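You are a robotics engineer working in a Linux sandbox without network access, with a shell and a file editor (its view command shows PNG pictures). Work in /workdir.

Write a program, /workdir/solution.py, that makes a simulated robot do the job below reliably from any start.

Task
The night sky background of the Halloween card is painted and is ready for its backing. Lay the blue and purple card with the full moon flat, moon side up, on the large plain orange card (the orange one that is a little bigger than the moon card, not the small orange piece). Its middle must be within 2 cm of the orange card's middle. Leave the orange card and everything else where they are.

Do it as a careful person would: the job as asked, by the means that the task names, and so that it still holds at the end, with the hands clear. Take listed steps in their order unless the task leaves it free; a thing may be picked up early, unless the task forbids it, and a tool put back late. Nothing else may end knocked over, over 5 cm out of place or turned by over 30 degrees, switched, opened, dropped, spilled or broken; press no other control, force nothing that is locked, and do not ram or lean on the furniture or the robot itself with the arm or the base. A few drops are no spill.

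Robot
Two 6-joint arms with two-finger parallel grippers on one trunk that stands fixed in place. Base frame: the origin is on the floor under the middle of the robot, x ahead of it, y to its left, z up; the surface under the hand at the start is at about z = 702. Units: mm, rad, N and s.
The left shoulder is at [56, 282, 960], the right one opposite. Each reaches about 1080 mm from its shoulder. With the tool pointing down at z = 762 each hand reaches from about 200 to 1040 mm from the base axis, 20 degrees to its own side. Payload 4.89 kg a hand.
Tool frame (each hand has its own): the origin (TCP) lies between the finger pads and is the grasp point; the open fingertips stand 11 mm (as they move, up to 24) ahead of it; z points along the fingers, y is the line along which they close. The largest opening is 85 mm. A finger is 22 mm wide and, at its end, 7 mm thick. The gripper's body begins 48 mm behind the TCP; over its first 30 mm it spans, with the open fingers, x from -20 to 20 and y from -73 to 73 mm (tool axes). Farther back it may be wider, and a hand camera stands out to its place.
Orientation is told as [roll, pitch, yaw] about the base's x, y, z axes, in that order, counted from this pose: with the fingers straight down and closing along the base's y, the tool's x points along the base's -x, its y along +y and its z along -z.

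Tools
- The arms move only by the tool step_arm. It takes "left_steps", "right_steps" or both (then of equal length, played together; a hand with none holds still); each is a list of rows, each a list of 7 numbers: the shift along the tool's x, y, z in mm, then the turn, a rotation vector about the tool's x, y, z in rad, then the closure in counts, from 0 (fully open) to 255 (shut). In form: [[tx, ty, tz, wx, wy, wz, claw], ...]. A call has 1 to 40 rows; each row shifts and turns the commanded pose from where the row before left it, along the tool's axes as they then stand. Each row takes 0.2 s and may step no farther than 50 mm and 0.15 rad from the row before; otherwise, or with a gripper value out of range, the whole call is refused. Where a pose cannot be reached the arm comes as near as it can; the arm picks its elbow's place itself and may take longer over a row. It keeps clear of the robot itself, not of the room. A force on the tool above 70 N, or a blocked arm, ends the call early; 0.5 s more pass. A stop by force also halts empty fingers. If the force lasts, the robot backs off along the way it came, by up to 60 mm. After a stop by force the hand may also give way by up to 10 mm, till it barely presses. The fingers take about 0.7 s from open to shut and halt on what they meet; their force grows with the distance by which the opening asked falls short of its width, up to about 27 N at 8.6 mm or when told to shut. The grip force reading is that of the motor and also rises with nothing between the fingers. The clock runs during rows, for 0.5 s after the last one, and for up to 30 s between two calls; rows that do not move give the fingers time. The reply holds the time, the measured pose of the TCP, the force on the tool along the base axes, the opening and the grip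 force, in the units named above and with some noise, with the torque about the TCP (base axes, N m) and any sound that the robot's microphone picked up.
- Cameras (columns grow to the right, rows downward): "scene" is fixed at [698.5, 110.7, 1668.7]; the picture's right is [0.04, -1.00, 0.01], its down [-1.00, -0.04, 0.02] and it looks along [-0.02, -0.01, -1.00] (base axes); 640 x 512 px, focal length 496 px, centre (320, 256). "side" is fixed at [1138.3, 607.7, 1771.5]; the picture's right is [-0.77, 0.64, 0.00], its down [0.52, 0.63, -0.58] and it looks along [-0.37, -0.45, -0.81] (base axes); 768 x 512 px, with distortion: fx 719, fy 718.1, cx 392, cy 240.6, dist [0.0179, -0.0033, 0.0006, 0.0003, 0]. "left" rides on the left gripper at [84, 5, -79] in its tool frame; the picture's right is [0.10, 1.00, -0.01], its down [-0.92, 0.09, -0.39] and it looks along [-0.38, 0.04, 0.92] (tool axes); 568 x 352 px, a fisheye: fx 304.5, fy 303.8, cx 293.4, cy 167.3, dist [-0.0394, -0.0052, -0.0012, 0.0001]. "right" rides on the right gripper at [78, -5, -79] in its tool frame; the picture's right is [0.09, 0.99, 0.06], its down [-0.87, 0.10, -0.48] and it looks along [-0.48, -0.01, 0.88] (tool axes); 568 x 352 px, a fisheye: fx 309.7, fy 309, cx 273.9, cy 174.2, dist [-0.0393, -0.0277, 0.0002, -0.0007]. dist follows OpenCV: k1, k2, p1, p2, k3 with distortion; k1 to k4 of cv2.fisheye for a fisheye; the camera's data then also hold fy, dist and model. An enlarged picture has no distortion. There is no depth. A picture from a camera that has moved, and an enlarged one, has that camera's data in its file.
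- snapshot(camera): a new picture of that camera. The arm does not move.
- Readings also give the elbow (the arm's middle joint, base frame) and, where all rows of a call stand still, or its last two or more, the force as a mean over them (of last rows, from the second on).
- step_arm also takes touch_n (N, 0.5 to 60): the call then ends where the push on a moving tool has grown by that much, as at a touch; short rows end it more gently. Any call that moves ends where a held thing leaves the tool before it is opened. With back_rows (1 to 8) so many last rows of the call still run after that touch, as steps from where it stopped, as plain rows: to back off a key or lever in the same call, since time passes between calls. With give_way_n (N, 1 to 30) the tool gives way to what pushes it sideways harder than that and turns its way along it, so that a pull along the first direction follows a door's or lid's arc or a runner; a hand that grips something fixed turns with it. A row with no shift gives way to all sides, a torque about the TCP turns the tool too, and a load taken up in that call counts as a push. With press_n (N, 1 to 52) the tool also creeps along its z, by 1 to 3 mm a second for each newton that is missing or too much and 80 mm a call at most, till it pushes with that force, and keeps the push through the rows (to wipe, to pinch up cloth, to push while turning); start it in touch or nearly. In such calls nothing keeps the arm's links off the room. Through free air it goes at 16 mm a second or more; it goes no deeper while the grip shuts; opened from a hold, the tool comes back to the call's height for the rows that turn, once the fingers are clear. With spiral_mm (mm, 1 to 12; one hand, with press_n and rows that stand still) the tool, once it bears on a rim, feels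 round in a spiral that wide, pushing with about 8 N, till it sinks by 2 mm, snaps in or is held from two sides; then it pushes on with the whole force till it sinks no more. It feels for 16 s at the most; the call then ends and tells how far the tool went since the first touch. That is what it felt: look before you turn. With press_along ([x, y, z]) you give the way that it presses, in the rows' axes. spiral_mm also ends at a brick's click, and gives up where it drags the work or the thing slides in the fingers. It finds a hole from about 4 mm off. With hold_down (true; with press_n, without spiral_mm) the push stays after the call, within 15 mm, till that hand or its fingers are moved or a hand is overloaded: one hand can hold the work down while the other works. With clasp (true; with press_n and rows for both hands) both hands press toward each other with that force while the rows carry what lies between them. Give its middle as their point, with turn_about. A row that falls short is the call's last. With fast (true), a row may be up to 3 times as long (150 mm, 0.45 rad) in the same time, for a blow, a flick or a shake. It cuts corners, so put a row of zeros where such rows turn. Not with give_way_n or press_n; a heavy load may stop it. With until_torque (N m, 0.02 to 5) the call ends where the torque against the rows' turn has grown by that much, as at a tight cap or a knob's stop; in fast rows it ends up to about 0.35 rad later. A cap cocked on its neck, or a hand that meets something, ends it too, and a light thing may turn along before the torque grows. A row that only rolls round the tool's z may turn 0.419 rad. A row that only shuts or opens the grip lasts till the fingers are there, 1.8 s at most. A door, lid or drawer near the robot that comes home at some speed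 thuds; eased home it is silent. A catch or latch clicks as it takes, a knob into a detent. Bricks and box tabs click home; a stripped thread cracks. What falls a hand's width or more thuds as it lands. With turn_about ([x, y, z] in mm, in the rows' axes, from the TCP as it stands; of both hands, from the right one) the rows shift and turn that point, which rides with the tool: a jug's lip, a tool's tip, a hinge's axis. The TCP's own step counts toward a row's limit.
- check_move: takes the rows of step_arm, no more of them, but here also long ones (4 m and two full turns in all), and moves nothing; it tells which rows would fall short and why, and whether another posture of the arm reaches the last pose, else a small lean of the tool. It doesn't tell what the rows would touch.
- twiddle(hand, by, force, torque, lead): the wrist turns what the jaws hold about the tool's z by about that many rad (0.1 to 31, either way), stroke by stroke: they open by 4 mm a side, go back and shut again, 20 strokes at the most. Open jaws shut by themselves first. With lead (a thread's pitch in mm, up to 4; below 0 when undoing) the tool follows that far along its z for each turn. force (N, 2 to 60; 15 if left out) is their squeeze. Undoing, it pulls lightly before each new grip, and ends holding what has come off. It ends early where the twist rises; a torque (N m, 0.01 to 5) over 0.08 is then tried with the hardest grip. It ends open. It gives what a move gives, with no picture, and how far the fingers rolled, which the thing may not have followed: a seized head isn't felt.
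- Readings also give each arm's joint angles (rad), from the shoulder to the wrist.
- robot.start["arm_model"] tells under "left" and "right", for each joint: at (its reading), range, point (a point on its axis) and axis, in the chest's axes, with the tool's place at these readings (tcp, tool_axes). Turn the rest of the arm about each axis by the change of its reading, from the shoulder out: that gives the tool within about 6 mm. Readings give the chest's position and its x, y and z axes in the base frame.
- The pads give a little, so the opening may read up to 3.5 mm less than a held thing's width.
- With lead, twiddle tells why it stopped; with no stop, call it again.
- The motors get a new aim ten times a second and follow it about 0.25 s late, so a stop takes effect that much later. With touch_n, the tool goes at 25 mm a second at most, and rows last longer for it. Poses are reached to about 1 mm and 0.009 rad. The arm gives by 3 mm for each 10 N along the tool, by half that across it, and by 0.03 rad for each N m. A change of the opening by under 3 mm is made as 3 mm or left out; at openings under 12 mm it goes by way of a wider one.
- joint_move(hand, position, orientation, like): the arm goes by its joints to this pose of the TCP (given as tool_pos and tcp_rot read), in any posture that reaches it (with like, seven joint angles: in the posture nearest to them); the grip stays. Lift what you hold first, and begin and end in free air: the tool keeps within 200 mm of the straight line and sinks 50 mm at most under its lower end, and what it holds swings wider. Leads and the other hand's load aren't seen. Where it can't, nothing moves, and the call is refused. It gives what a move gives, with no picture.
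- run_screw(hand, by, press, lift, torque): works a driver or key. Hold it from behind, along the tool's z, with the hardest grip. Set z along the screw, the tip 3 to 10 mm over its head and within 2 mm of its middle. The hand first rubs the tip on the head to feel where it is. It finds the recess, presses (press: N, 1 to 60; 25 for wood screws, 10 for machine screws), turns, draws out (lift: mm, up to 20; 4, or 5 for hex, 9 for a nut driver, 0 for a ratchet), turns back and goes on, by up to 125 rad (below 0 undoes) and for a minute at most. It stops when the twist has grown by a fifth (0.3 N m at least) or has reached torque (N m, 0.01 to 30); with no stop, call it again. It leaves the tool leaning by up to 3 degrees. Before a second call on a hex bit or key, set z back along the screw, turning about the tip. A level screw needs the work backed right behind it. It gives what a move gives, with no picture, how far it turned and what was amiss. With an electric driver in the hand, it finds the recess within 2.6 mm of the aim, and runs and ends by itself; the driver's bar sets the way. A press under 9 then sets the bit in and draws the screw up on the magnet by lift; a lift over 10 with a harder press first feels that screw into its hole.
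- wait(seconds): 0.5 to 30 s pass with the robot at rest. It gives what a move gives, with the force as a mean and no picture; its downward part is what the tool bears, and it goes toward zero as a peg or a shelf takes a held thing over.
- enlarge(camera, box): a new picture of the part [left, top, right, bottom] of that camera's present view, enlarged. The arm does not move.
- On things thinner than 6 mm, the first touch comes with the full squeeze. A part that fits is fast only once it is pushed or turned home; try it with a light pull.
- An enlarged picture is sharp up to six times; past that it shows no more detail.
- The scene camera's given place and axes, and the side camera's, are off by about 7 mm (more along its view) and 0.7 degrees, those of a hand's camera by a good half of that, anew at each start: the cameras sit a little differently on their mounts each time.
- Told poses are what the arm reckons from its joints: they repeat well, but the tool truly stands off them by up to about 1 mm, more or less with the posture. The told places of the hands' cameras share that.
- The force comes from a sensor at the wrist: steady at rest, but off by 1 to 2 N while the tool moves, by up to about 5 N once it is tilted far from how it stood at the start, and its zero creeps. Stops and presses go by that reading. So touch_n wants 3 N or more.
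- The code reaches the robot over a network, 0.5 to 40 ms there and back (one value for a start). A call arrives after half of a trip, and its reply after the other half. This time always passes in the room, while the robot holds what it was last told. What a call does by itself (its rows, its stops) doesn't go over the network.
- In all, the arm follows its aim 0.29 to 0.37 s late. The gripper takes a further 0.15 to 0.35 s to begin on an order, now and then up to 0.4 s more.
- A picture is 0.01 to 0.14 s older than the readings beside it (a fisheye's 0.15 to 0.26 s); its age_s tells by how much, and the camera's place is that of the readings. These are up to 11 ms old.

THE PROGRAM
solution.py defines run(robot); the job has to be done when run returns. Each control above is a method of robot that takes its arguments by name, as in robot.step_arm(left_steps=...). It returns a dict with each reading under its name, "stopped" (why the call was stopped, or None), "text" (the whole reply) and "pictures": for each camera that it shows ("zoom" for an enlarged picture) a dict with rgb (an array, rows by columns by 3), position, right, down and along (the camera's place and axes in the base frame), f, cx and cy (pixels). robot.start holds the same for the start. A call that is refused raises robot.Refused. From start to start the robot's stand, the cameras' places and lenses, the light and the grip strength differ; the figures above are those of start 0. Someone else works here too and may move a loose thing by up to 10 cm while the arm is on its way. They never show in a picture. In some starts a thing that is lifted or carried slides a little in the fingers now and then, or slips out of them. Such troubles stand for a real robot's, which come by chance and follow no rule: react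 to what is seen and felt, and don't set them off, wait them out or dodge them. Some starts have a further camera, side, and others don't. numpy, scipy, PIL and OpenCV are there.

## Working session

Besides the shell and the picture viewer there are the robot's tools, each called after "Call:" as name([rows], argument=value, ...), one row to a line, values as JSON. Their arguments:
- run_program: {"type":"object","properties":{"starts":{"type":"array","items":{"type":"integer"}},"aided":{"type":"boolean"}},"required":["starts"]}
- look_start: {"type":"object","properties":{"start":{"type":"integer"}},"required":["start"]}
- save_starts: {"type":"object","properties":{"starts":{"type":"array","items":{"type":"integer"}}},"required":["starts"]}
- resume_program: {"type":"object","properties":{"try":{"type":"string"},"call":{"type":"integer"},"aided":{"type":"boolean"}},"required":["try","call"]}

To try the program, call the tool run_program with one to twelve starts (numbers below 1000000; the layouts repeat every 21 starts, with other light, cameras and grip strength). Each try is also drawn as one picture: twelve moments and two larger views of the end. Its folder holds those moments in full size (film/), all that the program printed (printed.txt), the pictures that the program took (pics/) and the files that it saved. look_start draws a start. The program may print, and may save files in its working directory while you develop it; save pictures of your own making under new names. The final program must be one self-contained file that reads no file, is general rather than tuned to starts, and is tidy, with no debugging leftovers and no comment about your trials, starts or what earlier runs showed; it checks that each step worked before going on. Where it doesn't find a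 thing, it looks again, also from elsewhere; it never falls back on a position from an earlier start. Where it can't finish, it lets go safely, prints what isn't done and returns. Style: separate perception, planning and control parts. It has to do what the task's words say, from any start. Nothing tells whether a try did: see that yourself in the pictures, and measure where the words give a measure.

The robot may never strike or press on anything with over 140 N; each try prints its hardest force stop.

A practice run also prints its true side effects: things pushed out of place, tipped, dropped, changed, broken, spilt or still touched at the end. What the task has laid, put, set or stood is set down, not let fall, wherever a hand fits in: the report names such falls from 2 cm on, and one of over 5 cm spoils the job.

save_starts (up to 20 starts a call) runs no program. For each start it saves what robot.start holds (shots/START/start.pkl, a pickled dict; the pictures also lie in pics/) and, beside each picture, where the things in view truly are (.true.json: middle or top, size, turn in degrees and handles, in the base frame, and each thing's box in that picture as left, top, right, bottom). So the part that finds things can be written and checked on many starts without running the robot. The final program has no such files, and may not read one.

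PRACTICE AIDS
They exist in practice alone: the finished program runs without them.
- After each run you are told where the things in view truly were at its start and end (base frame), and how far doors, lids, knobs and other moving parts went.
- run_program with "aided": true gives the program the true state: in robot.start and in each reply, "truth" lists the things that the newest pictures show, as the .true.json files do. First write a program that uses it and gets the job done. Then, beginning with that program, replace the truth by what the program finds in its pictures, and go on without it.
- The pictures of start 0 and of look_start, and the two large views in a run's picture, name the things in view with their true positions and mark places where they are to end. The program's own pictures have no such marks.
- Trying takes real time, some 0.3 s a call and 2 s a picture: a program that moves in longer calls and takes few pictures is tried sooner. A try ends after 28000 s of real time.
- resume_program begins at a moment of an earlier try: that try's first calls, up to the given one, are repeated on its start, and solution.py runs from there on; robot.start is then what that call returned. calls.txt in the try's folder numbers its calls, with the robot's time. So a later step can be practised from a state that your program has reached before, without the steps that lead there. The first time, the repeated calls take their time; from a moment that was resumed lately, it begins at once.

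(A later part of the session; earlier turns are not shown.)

Call:
run_program(starts=[1050,1051,1052,1053,1054,1055,1056,1057,1058,1059,1060])

```text
start 1050: the program ran to its end; ended at 192 s after 101 calls; force stops 0; side effects: none; picture: runs/025_start1050/film.png
truly, at the start (base frame, mm): night sky card middle [956.0, 229.0, 708.0], turned 150.0 degrees; orange backing card middle [640.0, -32.0, 702.0], turned -97.0 degrees; black cardstock strip middle [843.0, -263.0, 702.0], its own corners [[827.0, -211.0, 702.0], [837.0, -316.0, 702.0], [859.0, -314.0, 702.0], [844.0, -210.0, 702.0]], 100% lying open; black cardstock sheet middle [876.0, -259.0, 702.0], its own corners [[844.0, -210.0, 702.0], [859.0, -314.0, 702.0], [904.0, -309.0, 702.0], [894.0, -205.0, 702.0]], 100% lying open; purple ink pad lid middle [915.0, -112.0, 719.0], turned -61.0 degrees; purple ink pad middle [915.0, -112.0, 713.0], turned -61.0 degrees; glue tape runner middle [959.0, -289.0, 710.0], turned 31.0 degrees; white pencil middle [965.0, -85.0, 711.0], turned 138.0 degrees; crossbones die middle [996.0, -52.0, 708.0], turned -87.0 degrees; paper ghost middle [971.0, -6.0, 708.0], turned -87.0 degrees; punch ram middle [933.0, -439.0, 733.0], slid to -0.0 (shut 0.0, open 8.0); bat die middle [1010.0, -24.0, 708.0], turned -87.0 degrees; fence die middle [1044.0, -92.0, 708.0], turned -87.0 degrees; circle punch lever middle [946.0, -451.0, 753.0], turned to -0.0 degrees (shut 0.0, open 7.0); rosette die middle [1039.0, -66.0, 708.0], turned -87.0 degrees; tombstone die middle [1030.0, -38.0, 709.0], turned -87.0 degrees
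truly, at the end (base frame, mm): night sky card middle [634.0, -32.0, 702.0], turned 83.0 degrees; orange backing card middle [641.0, -32.0, 702.0], turned -97.0 degrees; yellow card strip middle [872.0, -486.0, 702.0], turned -84.0 degrees; purple ink pad lid middle [915.0, -112.0, 719.0], turned -61.0 degrees; black cardstock strip middle [843.0, -263.0, 702.0], its own corners [[827.0, -211.0, 702.0], [837.0, -316.0, 702.0], [859.0, -314.0, 702.0], [844.0, -210.0, 702.0]], 100% lying open; purple ink pad middle [915.0, -112.0, 713.0], turned -61.0 degrees; silver card strip middle [875.0, -541.0, 702.0], turned -91.0 degrees; punch ram middle [933.0, -439.0, 733.0], slid to -0.0 (shut 0.0, open 8.0); circle punch lever middle [946.0, -451.0, 753.0], turned to -0.0 degrees (shut 0.0, open 7.0); black cardstock sheet middle [876.0, -259.0, 702.0], its own corners [[844.0, -210.0, 702.0], [859.0, -314.0, 702.0], [904.0, -309.0, 702.0], [894.0, -205.0, 702.0]], 100% lying open; white pencil middle [965.0, -85.0, 711.0], turned 138.0 degrees; circle punch middle [946.0, -452.0, 731.0], turned -134.0 degrees; paper ghost middle [971.0, -6.0, 708.0], turned -87.0 degrees; glue tape runner middle [959.0, -289.0, 710.0], turned 31.0 degrees; crossbones die middle [996.0, -52.0, 708.0], turned -87.0 degrees; paper pumpkin middle [991.0, 37.0, 708.0], turned -87.0 degrees
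truly, parts that move: punch ram slides from 0 (shut) to 8 (open) mm: -0 at the start, -0 to -0 on the way, -0 at the end; circle punch lever turns from 0 (shut) to 7 (open) degrees: -0 at the start, -0 to -0 on the way, -0 at the end
Step: drag the card to the mat's edge
Step: drag the card to the mat's edge
Step: drag the card off the mat
Step: straighten the card
Step: push the card over the table's edge
Step: lay the card on the orange card
Step: push the card in from the table's edge
Done: the moon card lies on the orange card, 7 mm from its middle.

start 1051: the program ran to its end; ended at 197 s after 105 calls; force stops 0; side effects: none; picture: runs/025_start1051/film.png
truly, at the start (base frame, mm): night sky card middle [1008.0, -5.0, 799.0], turned -35.0 degrees; orange backing card middle [686.0, -251.0, 793.0], turned -99.0 degrees
truly, at the end (base frame, mm): night sky card middle [681.0, -247.0, 794.0], turned -98.0 degrees; orange backing card middle [686.0, -251.0, 793.0], turned -99.0 degrees; circle punch lever middle [885.0, -691.0, 850.0], turned to -0.0 degrees (shut 0.0, open 7.0); punch ram middle [868.0, -685.0, 828.0], slid to -0.0 (shut 0.0, open 9.0); circle punch middle [886.0, -691.0, 826.0], turned -110.0 degrees; black cardstock strip middle [872.0, -499.0, 793.0], its own corners [[859.0, -447.0, 793.0], [864.0, -553.0, 793.0], [886.0, -552.0, 793.0], [876.0, -446.0, 793.0]], 100% lying open; silver card strip middle [890.0, -781.0, 793.0], turned -94.0 degrees; black cardstock sheet middle [906.0, -498.0, 793.0], its own corners [[876.0, -446.0, 793.0], [886.0, -552.0, 793.0], [932.0, -549.0, 793.0], [927.0, -444.0, 793.0]], 100% lying open; purple ink pad lid middle [953.0, -352.0, 813.0], turned -64.0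 degrees; purple ink pad middle [953.0, -352.0, 806.0], turned -64.0 degrees; glue tape runner middle [999.0, -513.0, 802.0], turned 80.0 degrees; paper ghost middle [1015.0, -247.0, 799.0], turned -90.0 degrees; white pencil middle [1004.0, -327.0, 803.0], turned 135.0 degrees; paper pumpkin middle [1037.0, -205.0, 800.0], turned -90.0 degrees; fine paint brush middle [1047.0, -177.0, 802.0], turned 32.0 degrees; glass craft board middle [1030.0, -119.0, 796.0], turned -90.0 degrees
truly, parts that move: circle punch lever turns from 0 (shut) to 7 (open) degrees: -0 at the start, -0 to -0 on the way, -0 at the end; punch ram slides from 0 (shut) to 9 (open) mm: -0 at the start, -0 to -0 on the way, -0 at the end
Step: drag the card nearer
Step: drag the card to the mat's edge
Step: drag the card off the mat
Step: straighten the card
Step: push the card over the table's edge
Step: lay the card on the orange card
Step: push the card in from the table's edge
Done: the moon card lies on the orange card, 7 mm from its middle.

start 1052: the program ran to its end; ended at 181 s after 98 calls; force stops 0; side effects: none; picture: runs/025_start1052/film.png
truly, at the start (base frame, mm): night sky card middle [898.0, 80.0, 846.0], turned -27.0 degrees; orange backing card middle [527.0, -199.0, 840.0], turned -97.0 degrees; black cardstock strip middle [749.0, -477.0, 840.0], its own corners [[733.0, -418.0, 840.0], [740.0, -538.0, 840.0], [765.0, -537.0, 840.0], [752.0, -417.0, 840.0]], 100% lying open; purple ink pad lid middle [839.0, -309.0, 860.0], turned -64.0 degrees; purple ink pad middle [839.0, -309.0, 853.0], turned -64.0 degrees
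truly, at the end (base frame, mm): night sky card middle [521.0, -199.0, 840.0], turned -98.0 degrees; orange backing card middle [527.0, -199.0, 840.0], turned -97.0 degrees; black cardstock strip middle [749.0, -477.0, 840.0], its own corners [[733.0, -418.0, 840.0], [740.0, -538.0, 840.0], [765.0, -537.0, 840.0], [752.0, -417.0, 840.0]], 100% lying open; black cardstock sheet middle [787.0, -475.0, 840.0], its own corners [[753.0, -417.0, 840.0], [765.0, -537.0, 840.0], [817.0, -534.0, 840.0], [811.0, -414.0, 840.0]], 100% lying open; yellow card strip middle [772.0, -735.0, 840.0], turned -87.0 degrees; purple ink pad lid middle [839.0, -309.0, 860.0], turned -64.0 degrees; purple ink pad middle [839.0, -309.0, 853.0], turned -64.0 degrees; punch ram middle [852.0, -670.0, 876.0], slid to -0.0 (shut 0.0, open 9.0); circle punch lever middle [870.0, -681.0, 900.0], turned to -0.0 degrees (shut 0.0, open 7.0); silver card strip middle [772.0, -797.0, 840.0], turned -94.0 degrees; glue tape runner middle [875.0, -502.0, 849.0], turned 110.0 degrees; circle punch middle [871.0, -681.0, 874.0], turned -121.0 degrees; white pencil middle [897.0, -280.0, 850.0], turned 136.0 degrees; paper ghost middle [909.0, -190.0, 846.0], turned -90.0 degrees
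truly, parts that move: punch ram slides from 0 (shut) to 9 (open) mm: -0 at the start, -0 to -0 on the way, -0 at the end; circle punch lever turns from 0 (shut) to 7 (open) degrees: -0 at the start, -0 to -0 on the way, -0 at the end
Step: drag the card to the mat's edge
Step: drag the card off the mat
Step: straighten the card
Step: push the card over the table's edge
Step: lay the card on the orange card
Step: push the card in from the table's edge
Done: the moon card lies on the orange card, 6 mm from its middle.

start 1053: the program ran to its end; ended at 174 s after 93 calls; force stops 0; side effects: none; picture: runs/025_start1053/film.png
truly, at the start (base frame, mm): night sky card middle [901.0, 54.0, 720.0], turned 99.0 degrees; orange backing card middle [584.0, -197.0, 715.0], turned -77.0 degrees; white card blank middle [792.0, 308.0, 715.0], turned -88.0 degrees; black card blank middle [864.0, 313.0, 715.0], turned -97.0 degrees; black cardstock strip middle [780.0, -433.0, 715.0], its own corners [[766.0, -381.0, 715.0], [774.0, -486.0, 715.0], [795.0, -484.0, 715.0], [782.0, -380.0, 715.0]], 100% lying open; black cardstock sheet middle [814.0, -430.0, 715.0], its own corners [[782.0, -380.0, 715.0], [796.0, -484.0, 715.0], [841.0, -481.0, 715.0], [833.0, -376.0, 715.0]], 100% lying open; die cutting machine crank middle [817.0, 576.0, 830.0], turned to -0.0 degrees (shut 0.0, open 360.0); orange card blank middle [933.0, 315.0, 715.0], turned -88.0 degrees; purple ink pad lid middle [855.0, -284.0, 733.0], turned -63.0 degrees; purple ink pad middle [855.0, -284.0, 726.0], turned -63.0 degrees; clear cutting plate middle [924.0, 464.0, 751.0], turned -89.0 degrees; circle punch lever middle [784.0, -619.0, 765.0], turned to -0.0 degrees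 (shut 0.0, open 7.0); circle punch middle [785.0, -619.0, 744.0], turned -33.0 degrees
truly, at the end (base frame, mm): night sky card middle [577.0, -200.0, 715.0], turned 103.0 degrees; orange backing card middle [584.0, -197.0, 715.0], turned -77.0 degrees; circle punch lever middle [784.0, -619.0, 765.0], turned to -0.0 degrees (shut 0.0, open 7.0); punch ram middle [774.0, -634.0, 745.0], slid to -0.0 (shut 0.0, open 8.0); circle punch middle [785.0, -619.0, 744.0], turned -33.0 degrees; yellow card strip middle [805.0, -656.0, 715.0], turned -86.0 degrees; black cardstock strip middle [780.0, -433.0, 715.0], its own corners [[766.0, -381.0, 715.0], [774.0, -486.0, 715.0], [795.0, -484.0, 715.0], [782.0, -380.0, 715.0]], 100% lying open; purple ink pad lid middle [856.0, -284.0, 733.0], turned -63.0 degrees; purple ink pad middle [856.0, -284.0, 726.0], turned -63.0 degrees; silver card strip middle [806.0, -711.0, 715.0], turned -93.0 degrees; black cardstock sheet middle [814.0, -430.0, 715.0], its own corners [[782.0, -380.0, 715.0], [796.0, -484.0, 715.0], [841.0, -481.0, 715.0], [833.0, -376.0, 715.0]], 100% lying open; white pencil middle [907.0, -258.0, 723.0], turned 137.0 degrees; paper ghost middle [915.0, -179.0, 720.0], turned -89.0 degrees; paper pumpkin middle [935.0, -136.0, 720.0], turned -88.0 degrees; crossbones die middle [938.0, -225.0, 720.0], turned -89.0 degrees; fine paint brush middle [944.0, -108.0, 723.0], turned 34.0 degrees
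truly, parts that move: die cutting machine crank turns from 0 (shut) to 360 (open) degrees: -0 at the start, -0 to -0 on the way, -0 at the end; circle punch lever turns from 0 (shut) to 7 (open) degrees: -0 at the start, -0 to -0 on the way, -0 at the end; punch ram slides from 0 (shut) to 8 (open) mm: -0 at the start, -0 to -0 on the way, -0 at the end
Step: drag the card to the mat's edge
Step: drag the card off the mat
Step: straighten the card
Step: push the card over the table's edge
Step: lay the card on the orange card
Step: push the card in from the table's edge
Done: the moon card lies on the orange card, 7 mm from its middle.

start 1054: the program ran to its end; ended at 218 s after 115 calls; force stops 0; side effects: none; picture: runs/025_start1054/film.png
truly, at the start (base frame, mm): night sky card middle [931.0, 172.0, 794.0], turned -59.0 degrees; orange backing card middle [615.0, -138.0, 788.0], turned -95.0 degrees; white card blank middle [785.0, 441.0, 788.0], turned -90.0 degrees; black card blank middle [867.0, 450.0, 788.0], turned -79.0 degrees; orange card blank middle [935.0, 458.0, 788.0], turned -84.0 degrees; clear cutting plate middle [913.0, 628.0, 828.0], turned -83.0 degrees; black cardstock strip middle [852.0, -386.0, 788.0], its own corners [[830.0, -330.0, 788.0], [850.0, -445.0, 788.0], [874.0, -441.0, 788.0], [848.0, -327.0, 788.0]], 100% lying open; die cutting machine crank middle [782.0, 740.0, 915.0], turned to -0.0 degrees (shut 0.0, open 360.0); purple ink pad lid middle [919.0, -213.0, 808.0], turned -57.0 degrees; black cardstock sheet middle [889.0, -379.0, 788.0], its own corners [[849.0, -327.0, 788.0], [875.0, -441.0, 788.0], [924.0, -432.0, 788.0], [904.0, -317.0, 788.0]], 100% lying open; purple ink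 pad middle [919.0, -213.0, 801.0], turned -57.0 degrees; eraser middle [1064.0, 496.0, 793.0], turned 73.0 degrees; glass craft board middle [971.0, 53.0, 791.0], turned -83.0 degrees
truly, at the end (base frame, mm): night sky card middle [607.0, -137.0, 788.0], turned -95.0 degrees; orange backing card middle [615.0, -138.0, 788.0], turned -95.0 degrees; black cardstock strip middle [852.0, -386.0, 788.0], its own corners [[830.0, -330.0, 788.0], [850.0, -445.0, 788.0], [874.0, -441.0, 788.0], [848.0, -327.0, 788.0]], 100% lying open; purple ink pad lid middle [919.0, -213.0, 808.0], turned -57.0 degrees; purple ink pad middle [919.0, -213.0, 801.0], turned -57.0 degrees; black cardstock sheet middle [889.0, -379.0, 788.0], its own corners [[849.0, -327.0, 788.0], [875.0, -441.0, 788.0], [924.0, -432.0, 788.0], [904.0, -317.0, 788.0]], 100% lying open; yellow card strip middle [904.0, -632.0, 788.0], turned -80.0 degrees; silver card strip middle [911.0, -692.0, 788.0], turned -87.0 degrees; white pencil middle [972.0, -178.0, 798.0], turned 143.0 degrees; punch ram middle [982.0, -514.0, 822.0], slid to -0.0 (shut 0.0, open 9.0); circle punch lever middle [995.0, -529.0, 844.0], turned to -0.0 degrees (shut 0.0, open 7.0); paper ghost middle [973.0, -89.0, 794.0], turned -83.0 degrees; paper pumpkin middle [991.0, -40.0, 794.0], turned -83.0 degrees; crossbones die middle [1004.0, -138.0, 794.0], turned -83.0 degrees; fine paint brush middle [998.0, -7.0, 797.0], turned 39.0 degrees; circle punch middle [996.0, -529.0, 820.0], turned -138.0 degrees
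truly, parts that move: die cutting machine crank turns from 0 (shut) to 360 (open) degrees: -0 at the start, -0 to -0 on the way, -0 at the end; circle punch lever turns from 0 (shut) to 7 (open) degrees: -0 at the start, -0 to -0 on the way, -0 at the end; punch ram slides from 0 (shut) to 9 (open) mm: -0 at the start, -0 to -0 on the way, -0 at the end
Step: drag the card to the mat's edge
Step: drag the card off the mat
Step: straighten the card
Step: push the card over the table's edge
Step: lay the card on the orange card
Step: push the card in from the table's edge
Step: push the card in from the table's edge
Done: the moon card lies on the orange card, 7 mm from its middle.

start 1055: the program ran to its end; ended at 186 s after 96 calls; force stops 0; side effects: none; picture: runs/025_start1055/film.png
truly, at the start (base frame, mm): night sky card middle [956.0, 101.0, 779.0], turned -53.0 degrees; orange backing card middle [657.0, -150.0, 773.0], turned -98.0 degrees; white card blank middle [836.0, 358.0, 773.0], turned -33.0 degrees; black card blank middle [905.0, 363.0, 773.0], turned -106.0 degrees; die cutting machine crank middle [847.0, 619.0, 897.0], turned to -0.0 degrees (shut 0.0, open 360.0); black cardstock strip middle [860.0, -393.0, 773.0], its own corners [[843.0, -342.0, 773.0], [856.0, -446.0, 773.0], [878.0, -443.0, 773.0], [860.0, -340.0, 773.0]], 100% lying open; black cardstock sheet middle [894.0, -388.0, 773.0], its own corners [[860.0, -340.0, 773.0], [878.0, -443.0, 773.0], [923.0, -438.0, 773.0], [910.0, -333.0, 773.0]], 100% lying open; clear cutting plate middle [959.0, 513.0, 813.0], turned -86.0 degrees; orange card blank middle [980.0, 358.0, 773.0], turned -86.0 degrees; purple ink pad lid middle [928.0, -240.0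, 793.0], turned -60.0 degrees; purple ink pad middle [928.0, -240.0, 786.0], turned -60.0 degrees; eraser middle [1031.0, 369.0, 783.0], turned -110.0 degrees; upper roller middle [951.0, 627.0, 833.0], turned to -0.0 degrees (shut 0.0, open 360.0); die cutting machine middle [951.0, 627.0, 855.0], turned -86.0 degrees; white pencil middle [977.0, -212.0, 782.0], turned 140.0 degrees; lower roller middle [951.0, 627.0, 797.0], turned to -0.0 degrees (shut 0.0, open 360.0)
truly, at the end (base frame, mm): night sky card middle [652.0, -148.0, 773.0], turned -98.0 degrees; orange backing card middle [658.0, -150.0, 773.0], turned -98.0 degrees; black cardstock strip middle [860.0, -393.0, 773.0], its own corners [[843.0, -342.0, 773.0], [856.0, -446.0, 773.0], [878.0, -443.0, 773.0], [860.0, -340.0, 773.0]], 100% lying open; purple ink pad lid middle [928.0, -240.0, 793.0], turned -60.0 degrees; yellow card strip middle [896.0, -615.0, 773.0], turned -83.0 degrees; purple ink pad middle [928.0, -240.0, 786.0], turned -60.0 degrees; black cardstock sheet middle [894.0, -388.0, 773.0], its own corners [[860.0, -340.0, 773.0], [878.0, -443.0, 773.0], [923.0, -438.0, 773.0], [910.0, -333.0, 773.0]], 100% lying open; silver card strip middle [900.0, -670.0, 773.0], turned -90.0 degrees; punch ram middle [970.0, -530.0, 806.0], slid to -0.0 (shut 0.0, open 9.0); circle punch lever middle [983.0, -541.0, 828.0], turned to -0.0 degrees (shut 0.0, open 7.0); white pencil middle [977.0, -212.0, 782.0], turned 140.0 degrees; paper ghost middle [982.0, -132.0, 779.0], turned -86.0 degrees; circle punch middle [984.0, -542.0, 804.0], turned -130.0 degrees; paper pumpkin middle [1000.0, -89.0, 779.0], turned -86.0 degrees; crossbones die middle [1007.0, -177.0, 779.0], turned -86.0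 degrees; fine paint brush middle [1008.0, -60.0, 782.0], turned 37.0 degrees
truly, parts that move: die cutting machine crank turns from 0 (shut) to 360 (open) degrees: -0 at the start, -0 to -0 on the way, -0 at the end; upper roller turns from 0 (shut) to 360 (open) degrees: -0 at the start, -0 to -0 on the way, -0 at the end; lower roller turns from 0 (shut) to 360 (open) degrees: -0 at the start, -0 to -0 on the way, -0 at the end; roller yoke slides from 0 (shut) to 4 (open) mm: -0 at the start, -0 to -0 on the way, -0 at the end; punch ram slides from 0 (shut) to 9 (open) mm: -0 at the start, -0 to -0 on the way, -0 at the end; circle punch lever turns from 0 (shut) to 7 (open) degrees: -0 at the start, -0 to -0 on the way, -0 at the end
Step: drag the card to the mat's edge
Step: drag the card off the mat
Step: straighten the card
Step: push the card over the table's edge
Step: lay the card on the orange card
Step: push the card in from the table's edge
Done: the moon card lies on the orange card, 5 mm from its middle.

start 1056: the program ran to its end; ended at 190 s after 101 calls; force stops 0; side effects: none; picture: runs/025_start1056/film.png
truly, at the start (base frame, mm): night sky card middle [914.0, 166.0, 837.0], turned -44.0 degrees; orange backing card middle [574.0, -120.0, 831.0], turned -92.0 degrees; black cardstock strip middle [794.0, -392.0, 831.0], its own corners [[776.0, -334.0, 831.0], [789.0, -453.0, 831.0], [814.0, -450.0, 831.0], [795.0, -332.0, 831.0]], 100% lying open; purple ink pad lid middle [874.0, -221.0, 853.0], turned -61.0 degrees; purple ink pad middle [874.0, -221.0, 844.0], turned -61.0 degrees; black cardstock sheet middle [832.0, -388.0, 831.0], its own corners [[795.0, -332.0, 831.0], [814.0, -450.0,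 831.0], [865.0, -444.0, 831.0], [852.0, -326.0, 831.0]], 100% lying open; white pencil middle [931.0, -190.0, 841.0], turned 139.0 degrees; white card blank middle [789.0, 450.0, 831.0], turned -95.0 degrees; paper ghost middle [937.0, -100.0, 837.0], turned -87.0 degrees; crossbones die middle [965.0, -152.0, 837.0], turned -87.0 degrees; black card blank middle [866.0, 450.0, 831.0], turned -87.0 degrees; glue tape runner middle [951.0, -392.0, 839.0], turned 114.0 degrees; bat die middle [981.0, -120.0, 837.0], turned -87.0 degrees; paper pumpkin middle [959.0, -51.0, 837.0], turned -87.0 degrees; tombstone die middle [1004.0, -135.0, 838.0], turned -87.0 degrees; punch ram middle [814.0, -600.0, 866.0], slid to -0.0 (shut 0.0, open 9.0)
truly, at the end (base frame, mm): night sky card middle [572.0, -120.0, 831.0], turned -92.0 degrees; orange backing card middle [575.0, -120.0, 831.0], turned -92.0 degrees; punch ram middle [814.0, -600.0, 866.0], slid to -0.0 (shut 0.0, open 9.0); circle punch lever middle [832.0, -610.0, 890.0], turned to -0.0 degrees (shut 0.0, open 7.0); black cardstock strip middle [794.0, -392.0, 831.0], its own corners [[776.0, -334.0, 831.0], [789.0, -453.0, 831.0], [814.0, -450.0, 831.0], [795.0, -332.0, 831.0]], 100% lying open; black cardstock sheet middle [832.0, -388.0, 831.0], its own corners [[795.0, -332.0, 831.0], [814.0, -450.0, 831.0], [865.0, -444.0, 831.0], [852.0, -326.0, 831.0]], 100% lying open; purple ink pad lid middle [874.0, -221.0, 853.0], turned -61.0 degrees; circle punch middle [833.0, -610.0, 864.0], turned -118.0 degrees; purple ink pad middle [874.0, -221.0, 844.0], turned -61.0 degrees; yellow card strip middle [830.0, -645.0, 830.0], turned -84.0 degrees; silver card strip middle [834.0, -706.0, 831.0], turned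 -91.0 degrees; white pencil middle [931.0, -190.0, 841.0], turned 139.0 degrees; paper ghost middle [937.0, -100.0, 837.0], turned -87.0 degrees; paper pumpkin middle [959.0, -51.0, 837.0], turned -87.0 degrees; crossbones die middle [965.0, -152.0, 837.0], turned -87.0 degrees; fine paint brush middle [968.0, -19.0, 840.0], turned 36.0 degrees
truly, parts that move: punch ram slides from 0 (shut) to 9 (open) mm: -0 at the start, -0 to -0 on the way, -0 at the end; circle punch lever turns from 0 (shut) to 7 (open) degrees: -0 at the start, -0 to -0 on the way, -0 at the end
Step: drag the card to the mat's edge
Step: drag the card off the mat
Step: straighten the card
Step: push the card over the table's edge
Step: lay the card on the orange card
Step: push the card in from the table's edge
Done: the moon card lies on the orange card, 3 mm from its middle.

start 1057: the program ran to its end; ended at 199 s after 107 calls; force stops 0; side effects: none; picture: runs/025_start1057/film.png
truly, at the start (base frame, mm): night sky card middle [862.0, 269.0, 794.0], turned -37.0 degrees; orange backing card middle [581.0, 5.0, 788.0], turned -88.0 degrees; white card blank middle [741.0, 508.0, 788.0], turned -71.0 degrees; black cardstock strip middle [786.0, -228.0, 788.0], its own corners [[767.0, -178.0, 788.0], [784.0, -281.0, 788.0], [806.0, -277.0, 788.0], [784.0, -176.0, 788.0]], 100% lying open; purple ink pad lid middle [847.0, -75.0, 809.0], turned -58.0 degrees; black card blank middle [806.0, 516.0, 788.0], turned -76.0 degrees; black cardstock sheet middle [819.0, -222.0, 788.0], its own corners [[784.0, -176.0, 788.0], [806.0, -277.0, 788.0], [850.0, -270.0, 788.0], [833.0, -167.0, 788.0]], 100% lying open; purple ink pad middle [847.0, -75.0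, 801.0], turned -58.0 degrees; orange card blank middle [869.0, 520.0, 788.0], turned -78.0 degrees; white pencil middle [894.0, -45.0, 797.0], turned 142.0 degrees
truly, at the end (base frame, mm): night sky card middle [578.0, 5.0, 788.0], turned -88.0 degrees; orange backing card middle [581.0, 5.0, 788.0], turned -88.0 degrees; purple ink pad lid middle [847.0, -75.0, 809.0], turned -58.0 degrees; purple ink pad middle [847.0, -75.0, 801.0], turned -58.0 degrees; black cardstock strip middle [786.0, -228.0, 788.0], its own corners [[767.0, -178.0, 788.0], [784.0, -281.0, 788.0], [806.0, -277.0, 788.0], [784.0, -176.0, 788.0]], 100% lying open; yellow card strip middle [830.0, -446.0, 788.0], turned -81.0 degrees; black cardstock sheet middle [819.0, -222.0, 788.0], its own corners [[784.0, -176.0, 788.0], [806.0, -277.0, 788.0], [850.0, -270.0, 788.0], [833.0, -167.0, 788.0]], 100% lying open; silver card strip middle [836.0, -499.0, 788.0], turned -88.0 degrees; circle punch lever middle [913.0, -379.0, 845.0], turned to -0.0 degrees (shut 0.0, open 7.0); white pencil middle [894.0, -45.0, 797.0], turned 142.0 degrees; paper ghost middle [896.0, 33.0, 794.0], turned -84.0 degrees; paper pumpkin middle [912.0, 77.0, 794.0], turned -84.0 degrees; crossbones die middle [923.0, -10.0, 794.0], turned -84.0 degrees; fine paint brush middle [919.0, 106.0, 797.0], turned 39.0 degrees; glass craft board middle [895.0, 159.0, 791.0], turned -84.0 degrees; circle punch middle [913.0, -379.0, 820.0], turned -122.0 degrees
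truly, parts that move: punch ram slides from 0 (shut) to 9 (open) mm: -0 at the start, -0 to -0 on the way, -0 at the end; circle punch lever turns from 0 (shut) to 7 (open) degrees: -0 at the start, -0 to -0 on the way, -0 at the end
Step: drag the card to the mat's edge
Step: drag the card to the mat's edge
Step: drag the card off the mat
Step: straighten the card
Step: push the card over the table's edge
Step: lay the card on the orange card
Step: push the card in from the table's edge
Done: the moon card lies on the orange card, 2 mm from its middle.

start 1058: the program ran to its end; ended at 190 s after 96 calls; force stops 0; side effects: none; picture: runs/025_start1058/film.png
truly, at the start (base frame, mm): night sky card middle [1045.0, 231.0, 870.0], turned -53.0 degrees; orange backing card middle [686.0, -42.0, 863.0], turned -85.0 degrees
truly, at the end (base frame, mm): night sky card middle [679.0, -42.0, 863.0], turned -85.0 degrees; orange backing card middle [686.0, -42.0, 863.0], turned -85.0 degrees; punch ram middle [910.0, -463.0, 900.0], slid to -0.0 (shut 0.0, open 10.0); circle punch lever middle [930.0, -465.0, 925.0], turned to -0.0 degrees (shut 0.0, open 7.0); black cardstock strip middle [910.0, -319.0, 863.0], its own corners [[893.0, -262.0, 863.0], [903.0, -378.0, 863.0], [927.0, -376.0, 863.0], [912.0, -260.0, 863.0]], 100% lying open; circle punch middle [931.0, -465.0, 898.0], turned -97.0 degrees; black cardstock sheet middle [947.0, -316.0, 863.0], its own corners [[912.0, -260.0, 863.0], [927.0, -376.0, 863.0], [977.0, -372.0, 863.0], [968.0, -256.0, 863.0]], 100% lying open; yellow card strip middle [939.0, -567.0, 863.0], turned -85.0 degrees; purple ink pad lid middle [992.0, -154.0, 886.0], turned -62.0 degrees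; purple ink pad middle [992.0, -154.0, 877.0], turned -62.0 degrees; silver card strip middle [940.0, -628.0, 863.0], turned -92.0 degrees; glue tape runner middle [1026.0, -344.0, 872.0], turned 89.0 degrees; white pencil middle [1048.0, -124.0, 873.0], turned 137.0 degrees; paper ghost middle [1057.0, -37.0, 870.0], turned -88.0 degrees; paper pumpkin middle [1079.0, 11.0, 870.0], turned -88.0 degrees; crossbones die middle [1083.0, -88.0, 870.0], turned -88.0 degrees
truly, parts that move: punch ram slides from 0 (shut) to 10 (open) mm: -0 at the start, -0 to -0 on the way, -0 at the end; circle punch lever turns from 0 (shut) to 7 (open) degrees: -0 at the start, -0 to -0 on the way, -0 at the end
Step: drag the card nearer
Step: drag the card to the mat's edge
Step: drag the card off the mat
Step: straighten the card
Step: push the card over the table's edge
Step: lay the card on the orange card
Step: push the card in from the table's edge
Done: the moon card lies on the orange card, 8 mm from its middle.

start 1059: the program ran to its end; ended at 311 s after 154 calls; force stops 0; side effects: none; picture: runs/025_start1059/film.png
truly, at the start (base frame, mm): night sky card middle [901.0, 220.0, 862.0], turned -46.0 degrees; orange backing card middle [557.0, -49.0, 856.0], turned -100.0 degrees; black cardstock strip middle [770.0, -320.0, 855.0], its own corners [[754.0, -264.0, 855.0], [764.0, -379.0, 855.0], [788.0, -377.0, 855.0], [772.0, -262.0, 855.0]], 100% lying open; black cardstock sheet middle [807.0, -317.0, 855.0], its own corners [[772.0, -262.0, 855.0], [788.0, -377.0, 855.0], [838.0, -372.0, 855.0], [827.0, -257.0, 855.0]], 100% lying open; purple ink pad lid middle [851.0, -156.0, 877.0], turned -62.0 degrees; purple ink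 pad middle [851.0, -156.0, 869.0], turned -62.0 degrees; white pencil middle [906.0, -126.0, 866.0], turned 138.0 degrees; glue tape runner middle [955.0, -297.0, 865.0], turned 55.0 degrees; punch ram middle [866.0, -499.0, 893.0], slid to -0.0 (shut 0.0, open 10.0); circle punch lever middle [878.0, -515.0, 917.0], turned to -0.0 degrees (shut 0.0, open 7.0); crossbones die middle [940.0, -90.0, 862.0], turned -88.0 degrees; paper ghost middle [914.0, -39.0, 862.0], turned -88.0 degrees; yellow card strip middle [801.0, -566.0, 855.0], turned -85.0 degrees; bat die middle [956.0, -59.0, 862.0], turned -88.0 degrees; fence die middle [993.0, -135.0, 862.0], turned -88.0 degrees; circle punch middle [878.0, -516.0, 891.0], turned -143.0 degrees
truly, at the end (base frame, mm): night sky card middle [552.0, -48.0, 856.0], turned -94.0 degrees; orange backing card middle [557.0, -49.0, 856.0], turned -100.0 degrees; black cardstock strip middle [770.0, -320.0, 855.0], its own corners [[754.0, -264.0, 855.0], [764.0, -379.0, 855.0], [788.0, -377.0, 855.0], [772.0, -262.0, 855.0]], 100% lying open; black cardstock sheet middle [807.0, -317.0, 855.0], its own corners [[772.0, -262.0, 855.0], [788.0, -377.0, 855.0], [838.0, -372.0, 855.0], [827.0, -257.0, 855.0]], 100% lying open; purple ink pad lid middle [851.0, -156.0, 877.0], turned -62.0 degrees; yellow card strip middle [801.0, -566.0, 855.0], turned -85.0 degrees; purple ink pad middle [851.0, -156.0, 869.0], turned -62.0 degrees; punch ram middle [866.0, -499.0, 893.0], slid to -0.0 (shut 0.0, open 10.0); circle punch lever middle [878.0, -515.0, 917.0], turned to -0.0 degrees (shut 0.0, open 7.0); silver card strip middle [803.0, -626.0, 855.0], turned -92.0 degrees; circle punch middle [878.0, -516.0, 891.0], turned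 -143.0 degrees; white pencil middle [906.0, -126.0, 866.0], turned 138.0 degrees; paper ghost middle [914.0, -39.0, 862.0], turned -88.0 degrees; paper pumpkin middle [936.0, 8.0, 862.0], turned -88.0 degrees; crossbones die middle [940.0, -90.0, 862.0], turned -88.0 degrees; fine paint brush middle [946.0, 39.0, 865.0], turned 34.0 degrees
truly, parts that move: punch ram slides from 0 (shut) to 10 (open) mm: -0 at the start, -0 to -0 on the way, -0 at the end; circle punch lever turns from 0 (shut) to 7 (open) degrees: -0 at the start, -0 to -0 on the way, -0 at the end; die cutting machine crank turns from 0 (shut) to 360 (open) degrees: 0 at the start, 0 to 0 on the way, 0 at the end; lower roller turns from 0 (shut) to 360 (open) degrees: 0 at the start, 0 to 0 on the way, 0 at the end
Step: drag the card to the mat's edge
Step: drag the card off the mat
Step: drag the card off the mat
Step: drag the card off the mat
Step: push the card off the mat
Step: straighten the card
Step: turn the card away from the mat
Step: straighten the card
Step: straighten the card
Step: straighten the card
Step: push the card over the table's edge
Step: lay the card on the orange card
Step: push the card in from the table's edge
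Done: the moon card lies on the orange card, 6 mm from its middle.

start 1060: the program ran to its end; ended at 191 s after 98 calls; force stops 0; side effects: none; picture: runs/025_start1060/film.png
truly, at the start (base frame, mm): night sky card middle [1051.0, 275.0, 820.0], turned -41.0 degrees; orange backing card middle [695.0, -29.0, 813.0], turned -87.0 degrees; white card blank middle [911.0, 555.0, 813.0], turned -87.0 degrees; black cardstock strip middle [946.0, -292.0, 813.0], its own corners [[926.0, -234.0, 813.0], [942.0, -353.0, 813.0], [967.0, -350.0, 813.0], [945.0, -232.0, 813.0]], 100% lying open; black cardstock sheet middle [984.0, -287.0, 813.0], its own corners [[945.0, -231.0, 813.0], [968.0, -350.0, 813.0], [1019.0, -343.0, 813.0], [1002.0, -224.0, 813.0]], 100% lying open; purple ink pad lid middle [1022.0, -117.0, 835.0], turned -59.0 degrees; purple ink pad middle [1022.0, -117.0, 827.0], turned -59.0 degrees; black card blank middle [992.0, 562.0, 813.0], turned -93.0 degrees
truly, at the end (base frame, mm): night sky card middle [694.0, -29.0, 814.0], turned -86.0 degrees; orange backing card middle [697.0, -29.0, 813.0], turned -87.0 degrees; punch ram middle [976.0, -475.0, 848.0], slid to -0.0 (shut 0.0, open 9.0); circle punch lever middle [996.0, -474.0, 871.0], turned to -0.0 degrees (shut 0.0, open 7.0); black cardstock strip middle [946.0, -292.0, 813.0], its own corners [[926.0, -234.0, 813.0], [942.0, -353.0, 813.0], [967.0, -350.0, 813.0], [945.0, -232.0, 813.0]], 100% lying open; purple ink pad lid middle [1022.0, -117.0, 835.0], turned -59.0 degrees; black cardstock sheet middle [984.0, -287.0, 813.0], its own corners [[945.0, -231.0, 813.0], [968.0, -350.0, 813.0], [1019.0, -343.0, 813.0], [1002.0, -224.0,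 813.0]], 100% lying open; circle punch middle [997.0, -474.0, 846.0], turned -87.0 degrees; purple ink pad middle [1022.0, -117.0, 827.0], turned -59.0 degrees; yellow card strip middle [990.0, -546.0, 813.0], turned -82.0 degrees; silver card strip middle [995.0, -608.0, 813.0], turned -89.0 degrees; white pencil middle [1078.0, -84.0, 823.0], turned 140.0 degrees; paper ghost middle [1082.0, 7.0, 820.0], turned -85.0 degrees
truly, parts that move: punch ram slides from 0 (shut) to 9 (open) mm: -0 at the start, -0 to -0 on the way, -0 at the end; circle punch lever turns from 0 (shut) to 7 (open) degrees: -0 at the start, -0 to -0 on the way, -0 at the end
Step: drag the card nearer
Step: drag the card to the mat's edge
Step: drag the card off the mat
Step: straighten the card
Step: push the card over the table's edge
Step: lay the card on the orange card
Step: push the card in from the table's edge
Done: the moon card lies on the orange card, 3 mm from its middle.
```

```bash
cd /workdir; wc -l solution.py; ls runs | tail -15; cat runs/025_start1059/printed.txt | head -50
```

```text
1358 solution.py
023_start7
024_start12
024_start14
024_start2
025_start1050
025_start1051
025_start1052
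025_start1053
025_start1054
025_start1055
025_start1056
025_start1057
025_start1058
025_start1059
025_start1060
Step: drag the card to the mat's edge
Step: drag the card off the mat
Step: drag the card off the mat
Step: drag the card off the mat
Step: push the card off the mat
Step: straighten the card
Step: turn the card away from the mat
Step: straighten the card
Step: straighten the card
Step: straighten the card
Step: push the card over the table's edge
Step: lay the card on the orange card
Step: push the card in from the table's edge
Done: the moon card lies on the orange card, 6 mm from its middle.
```

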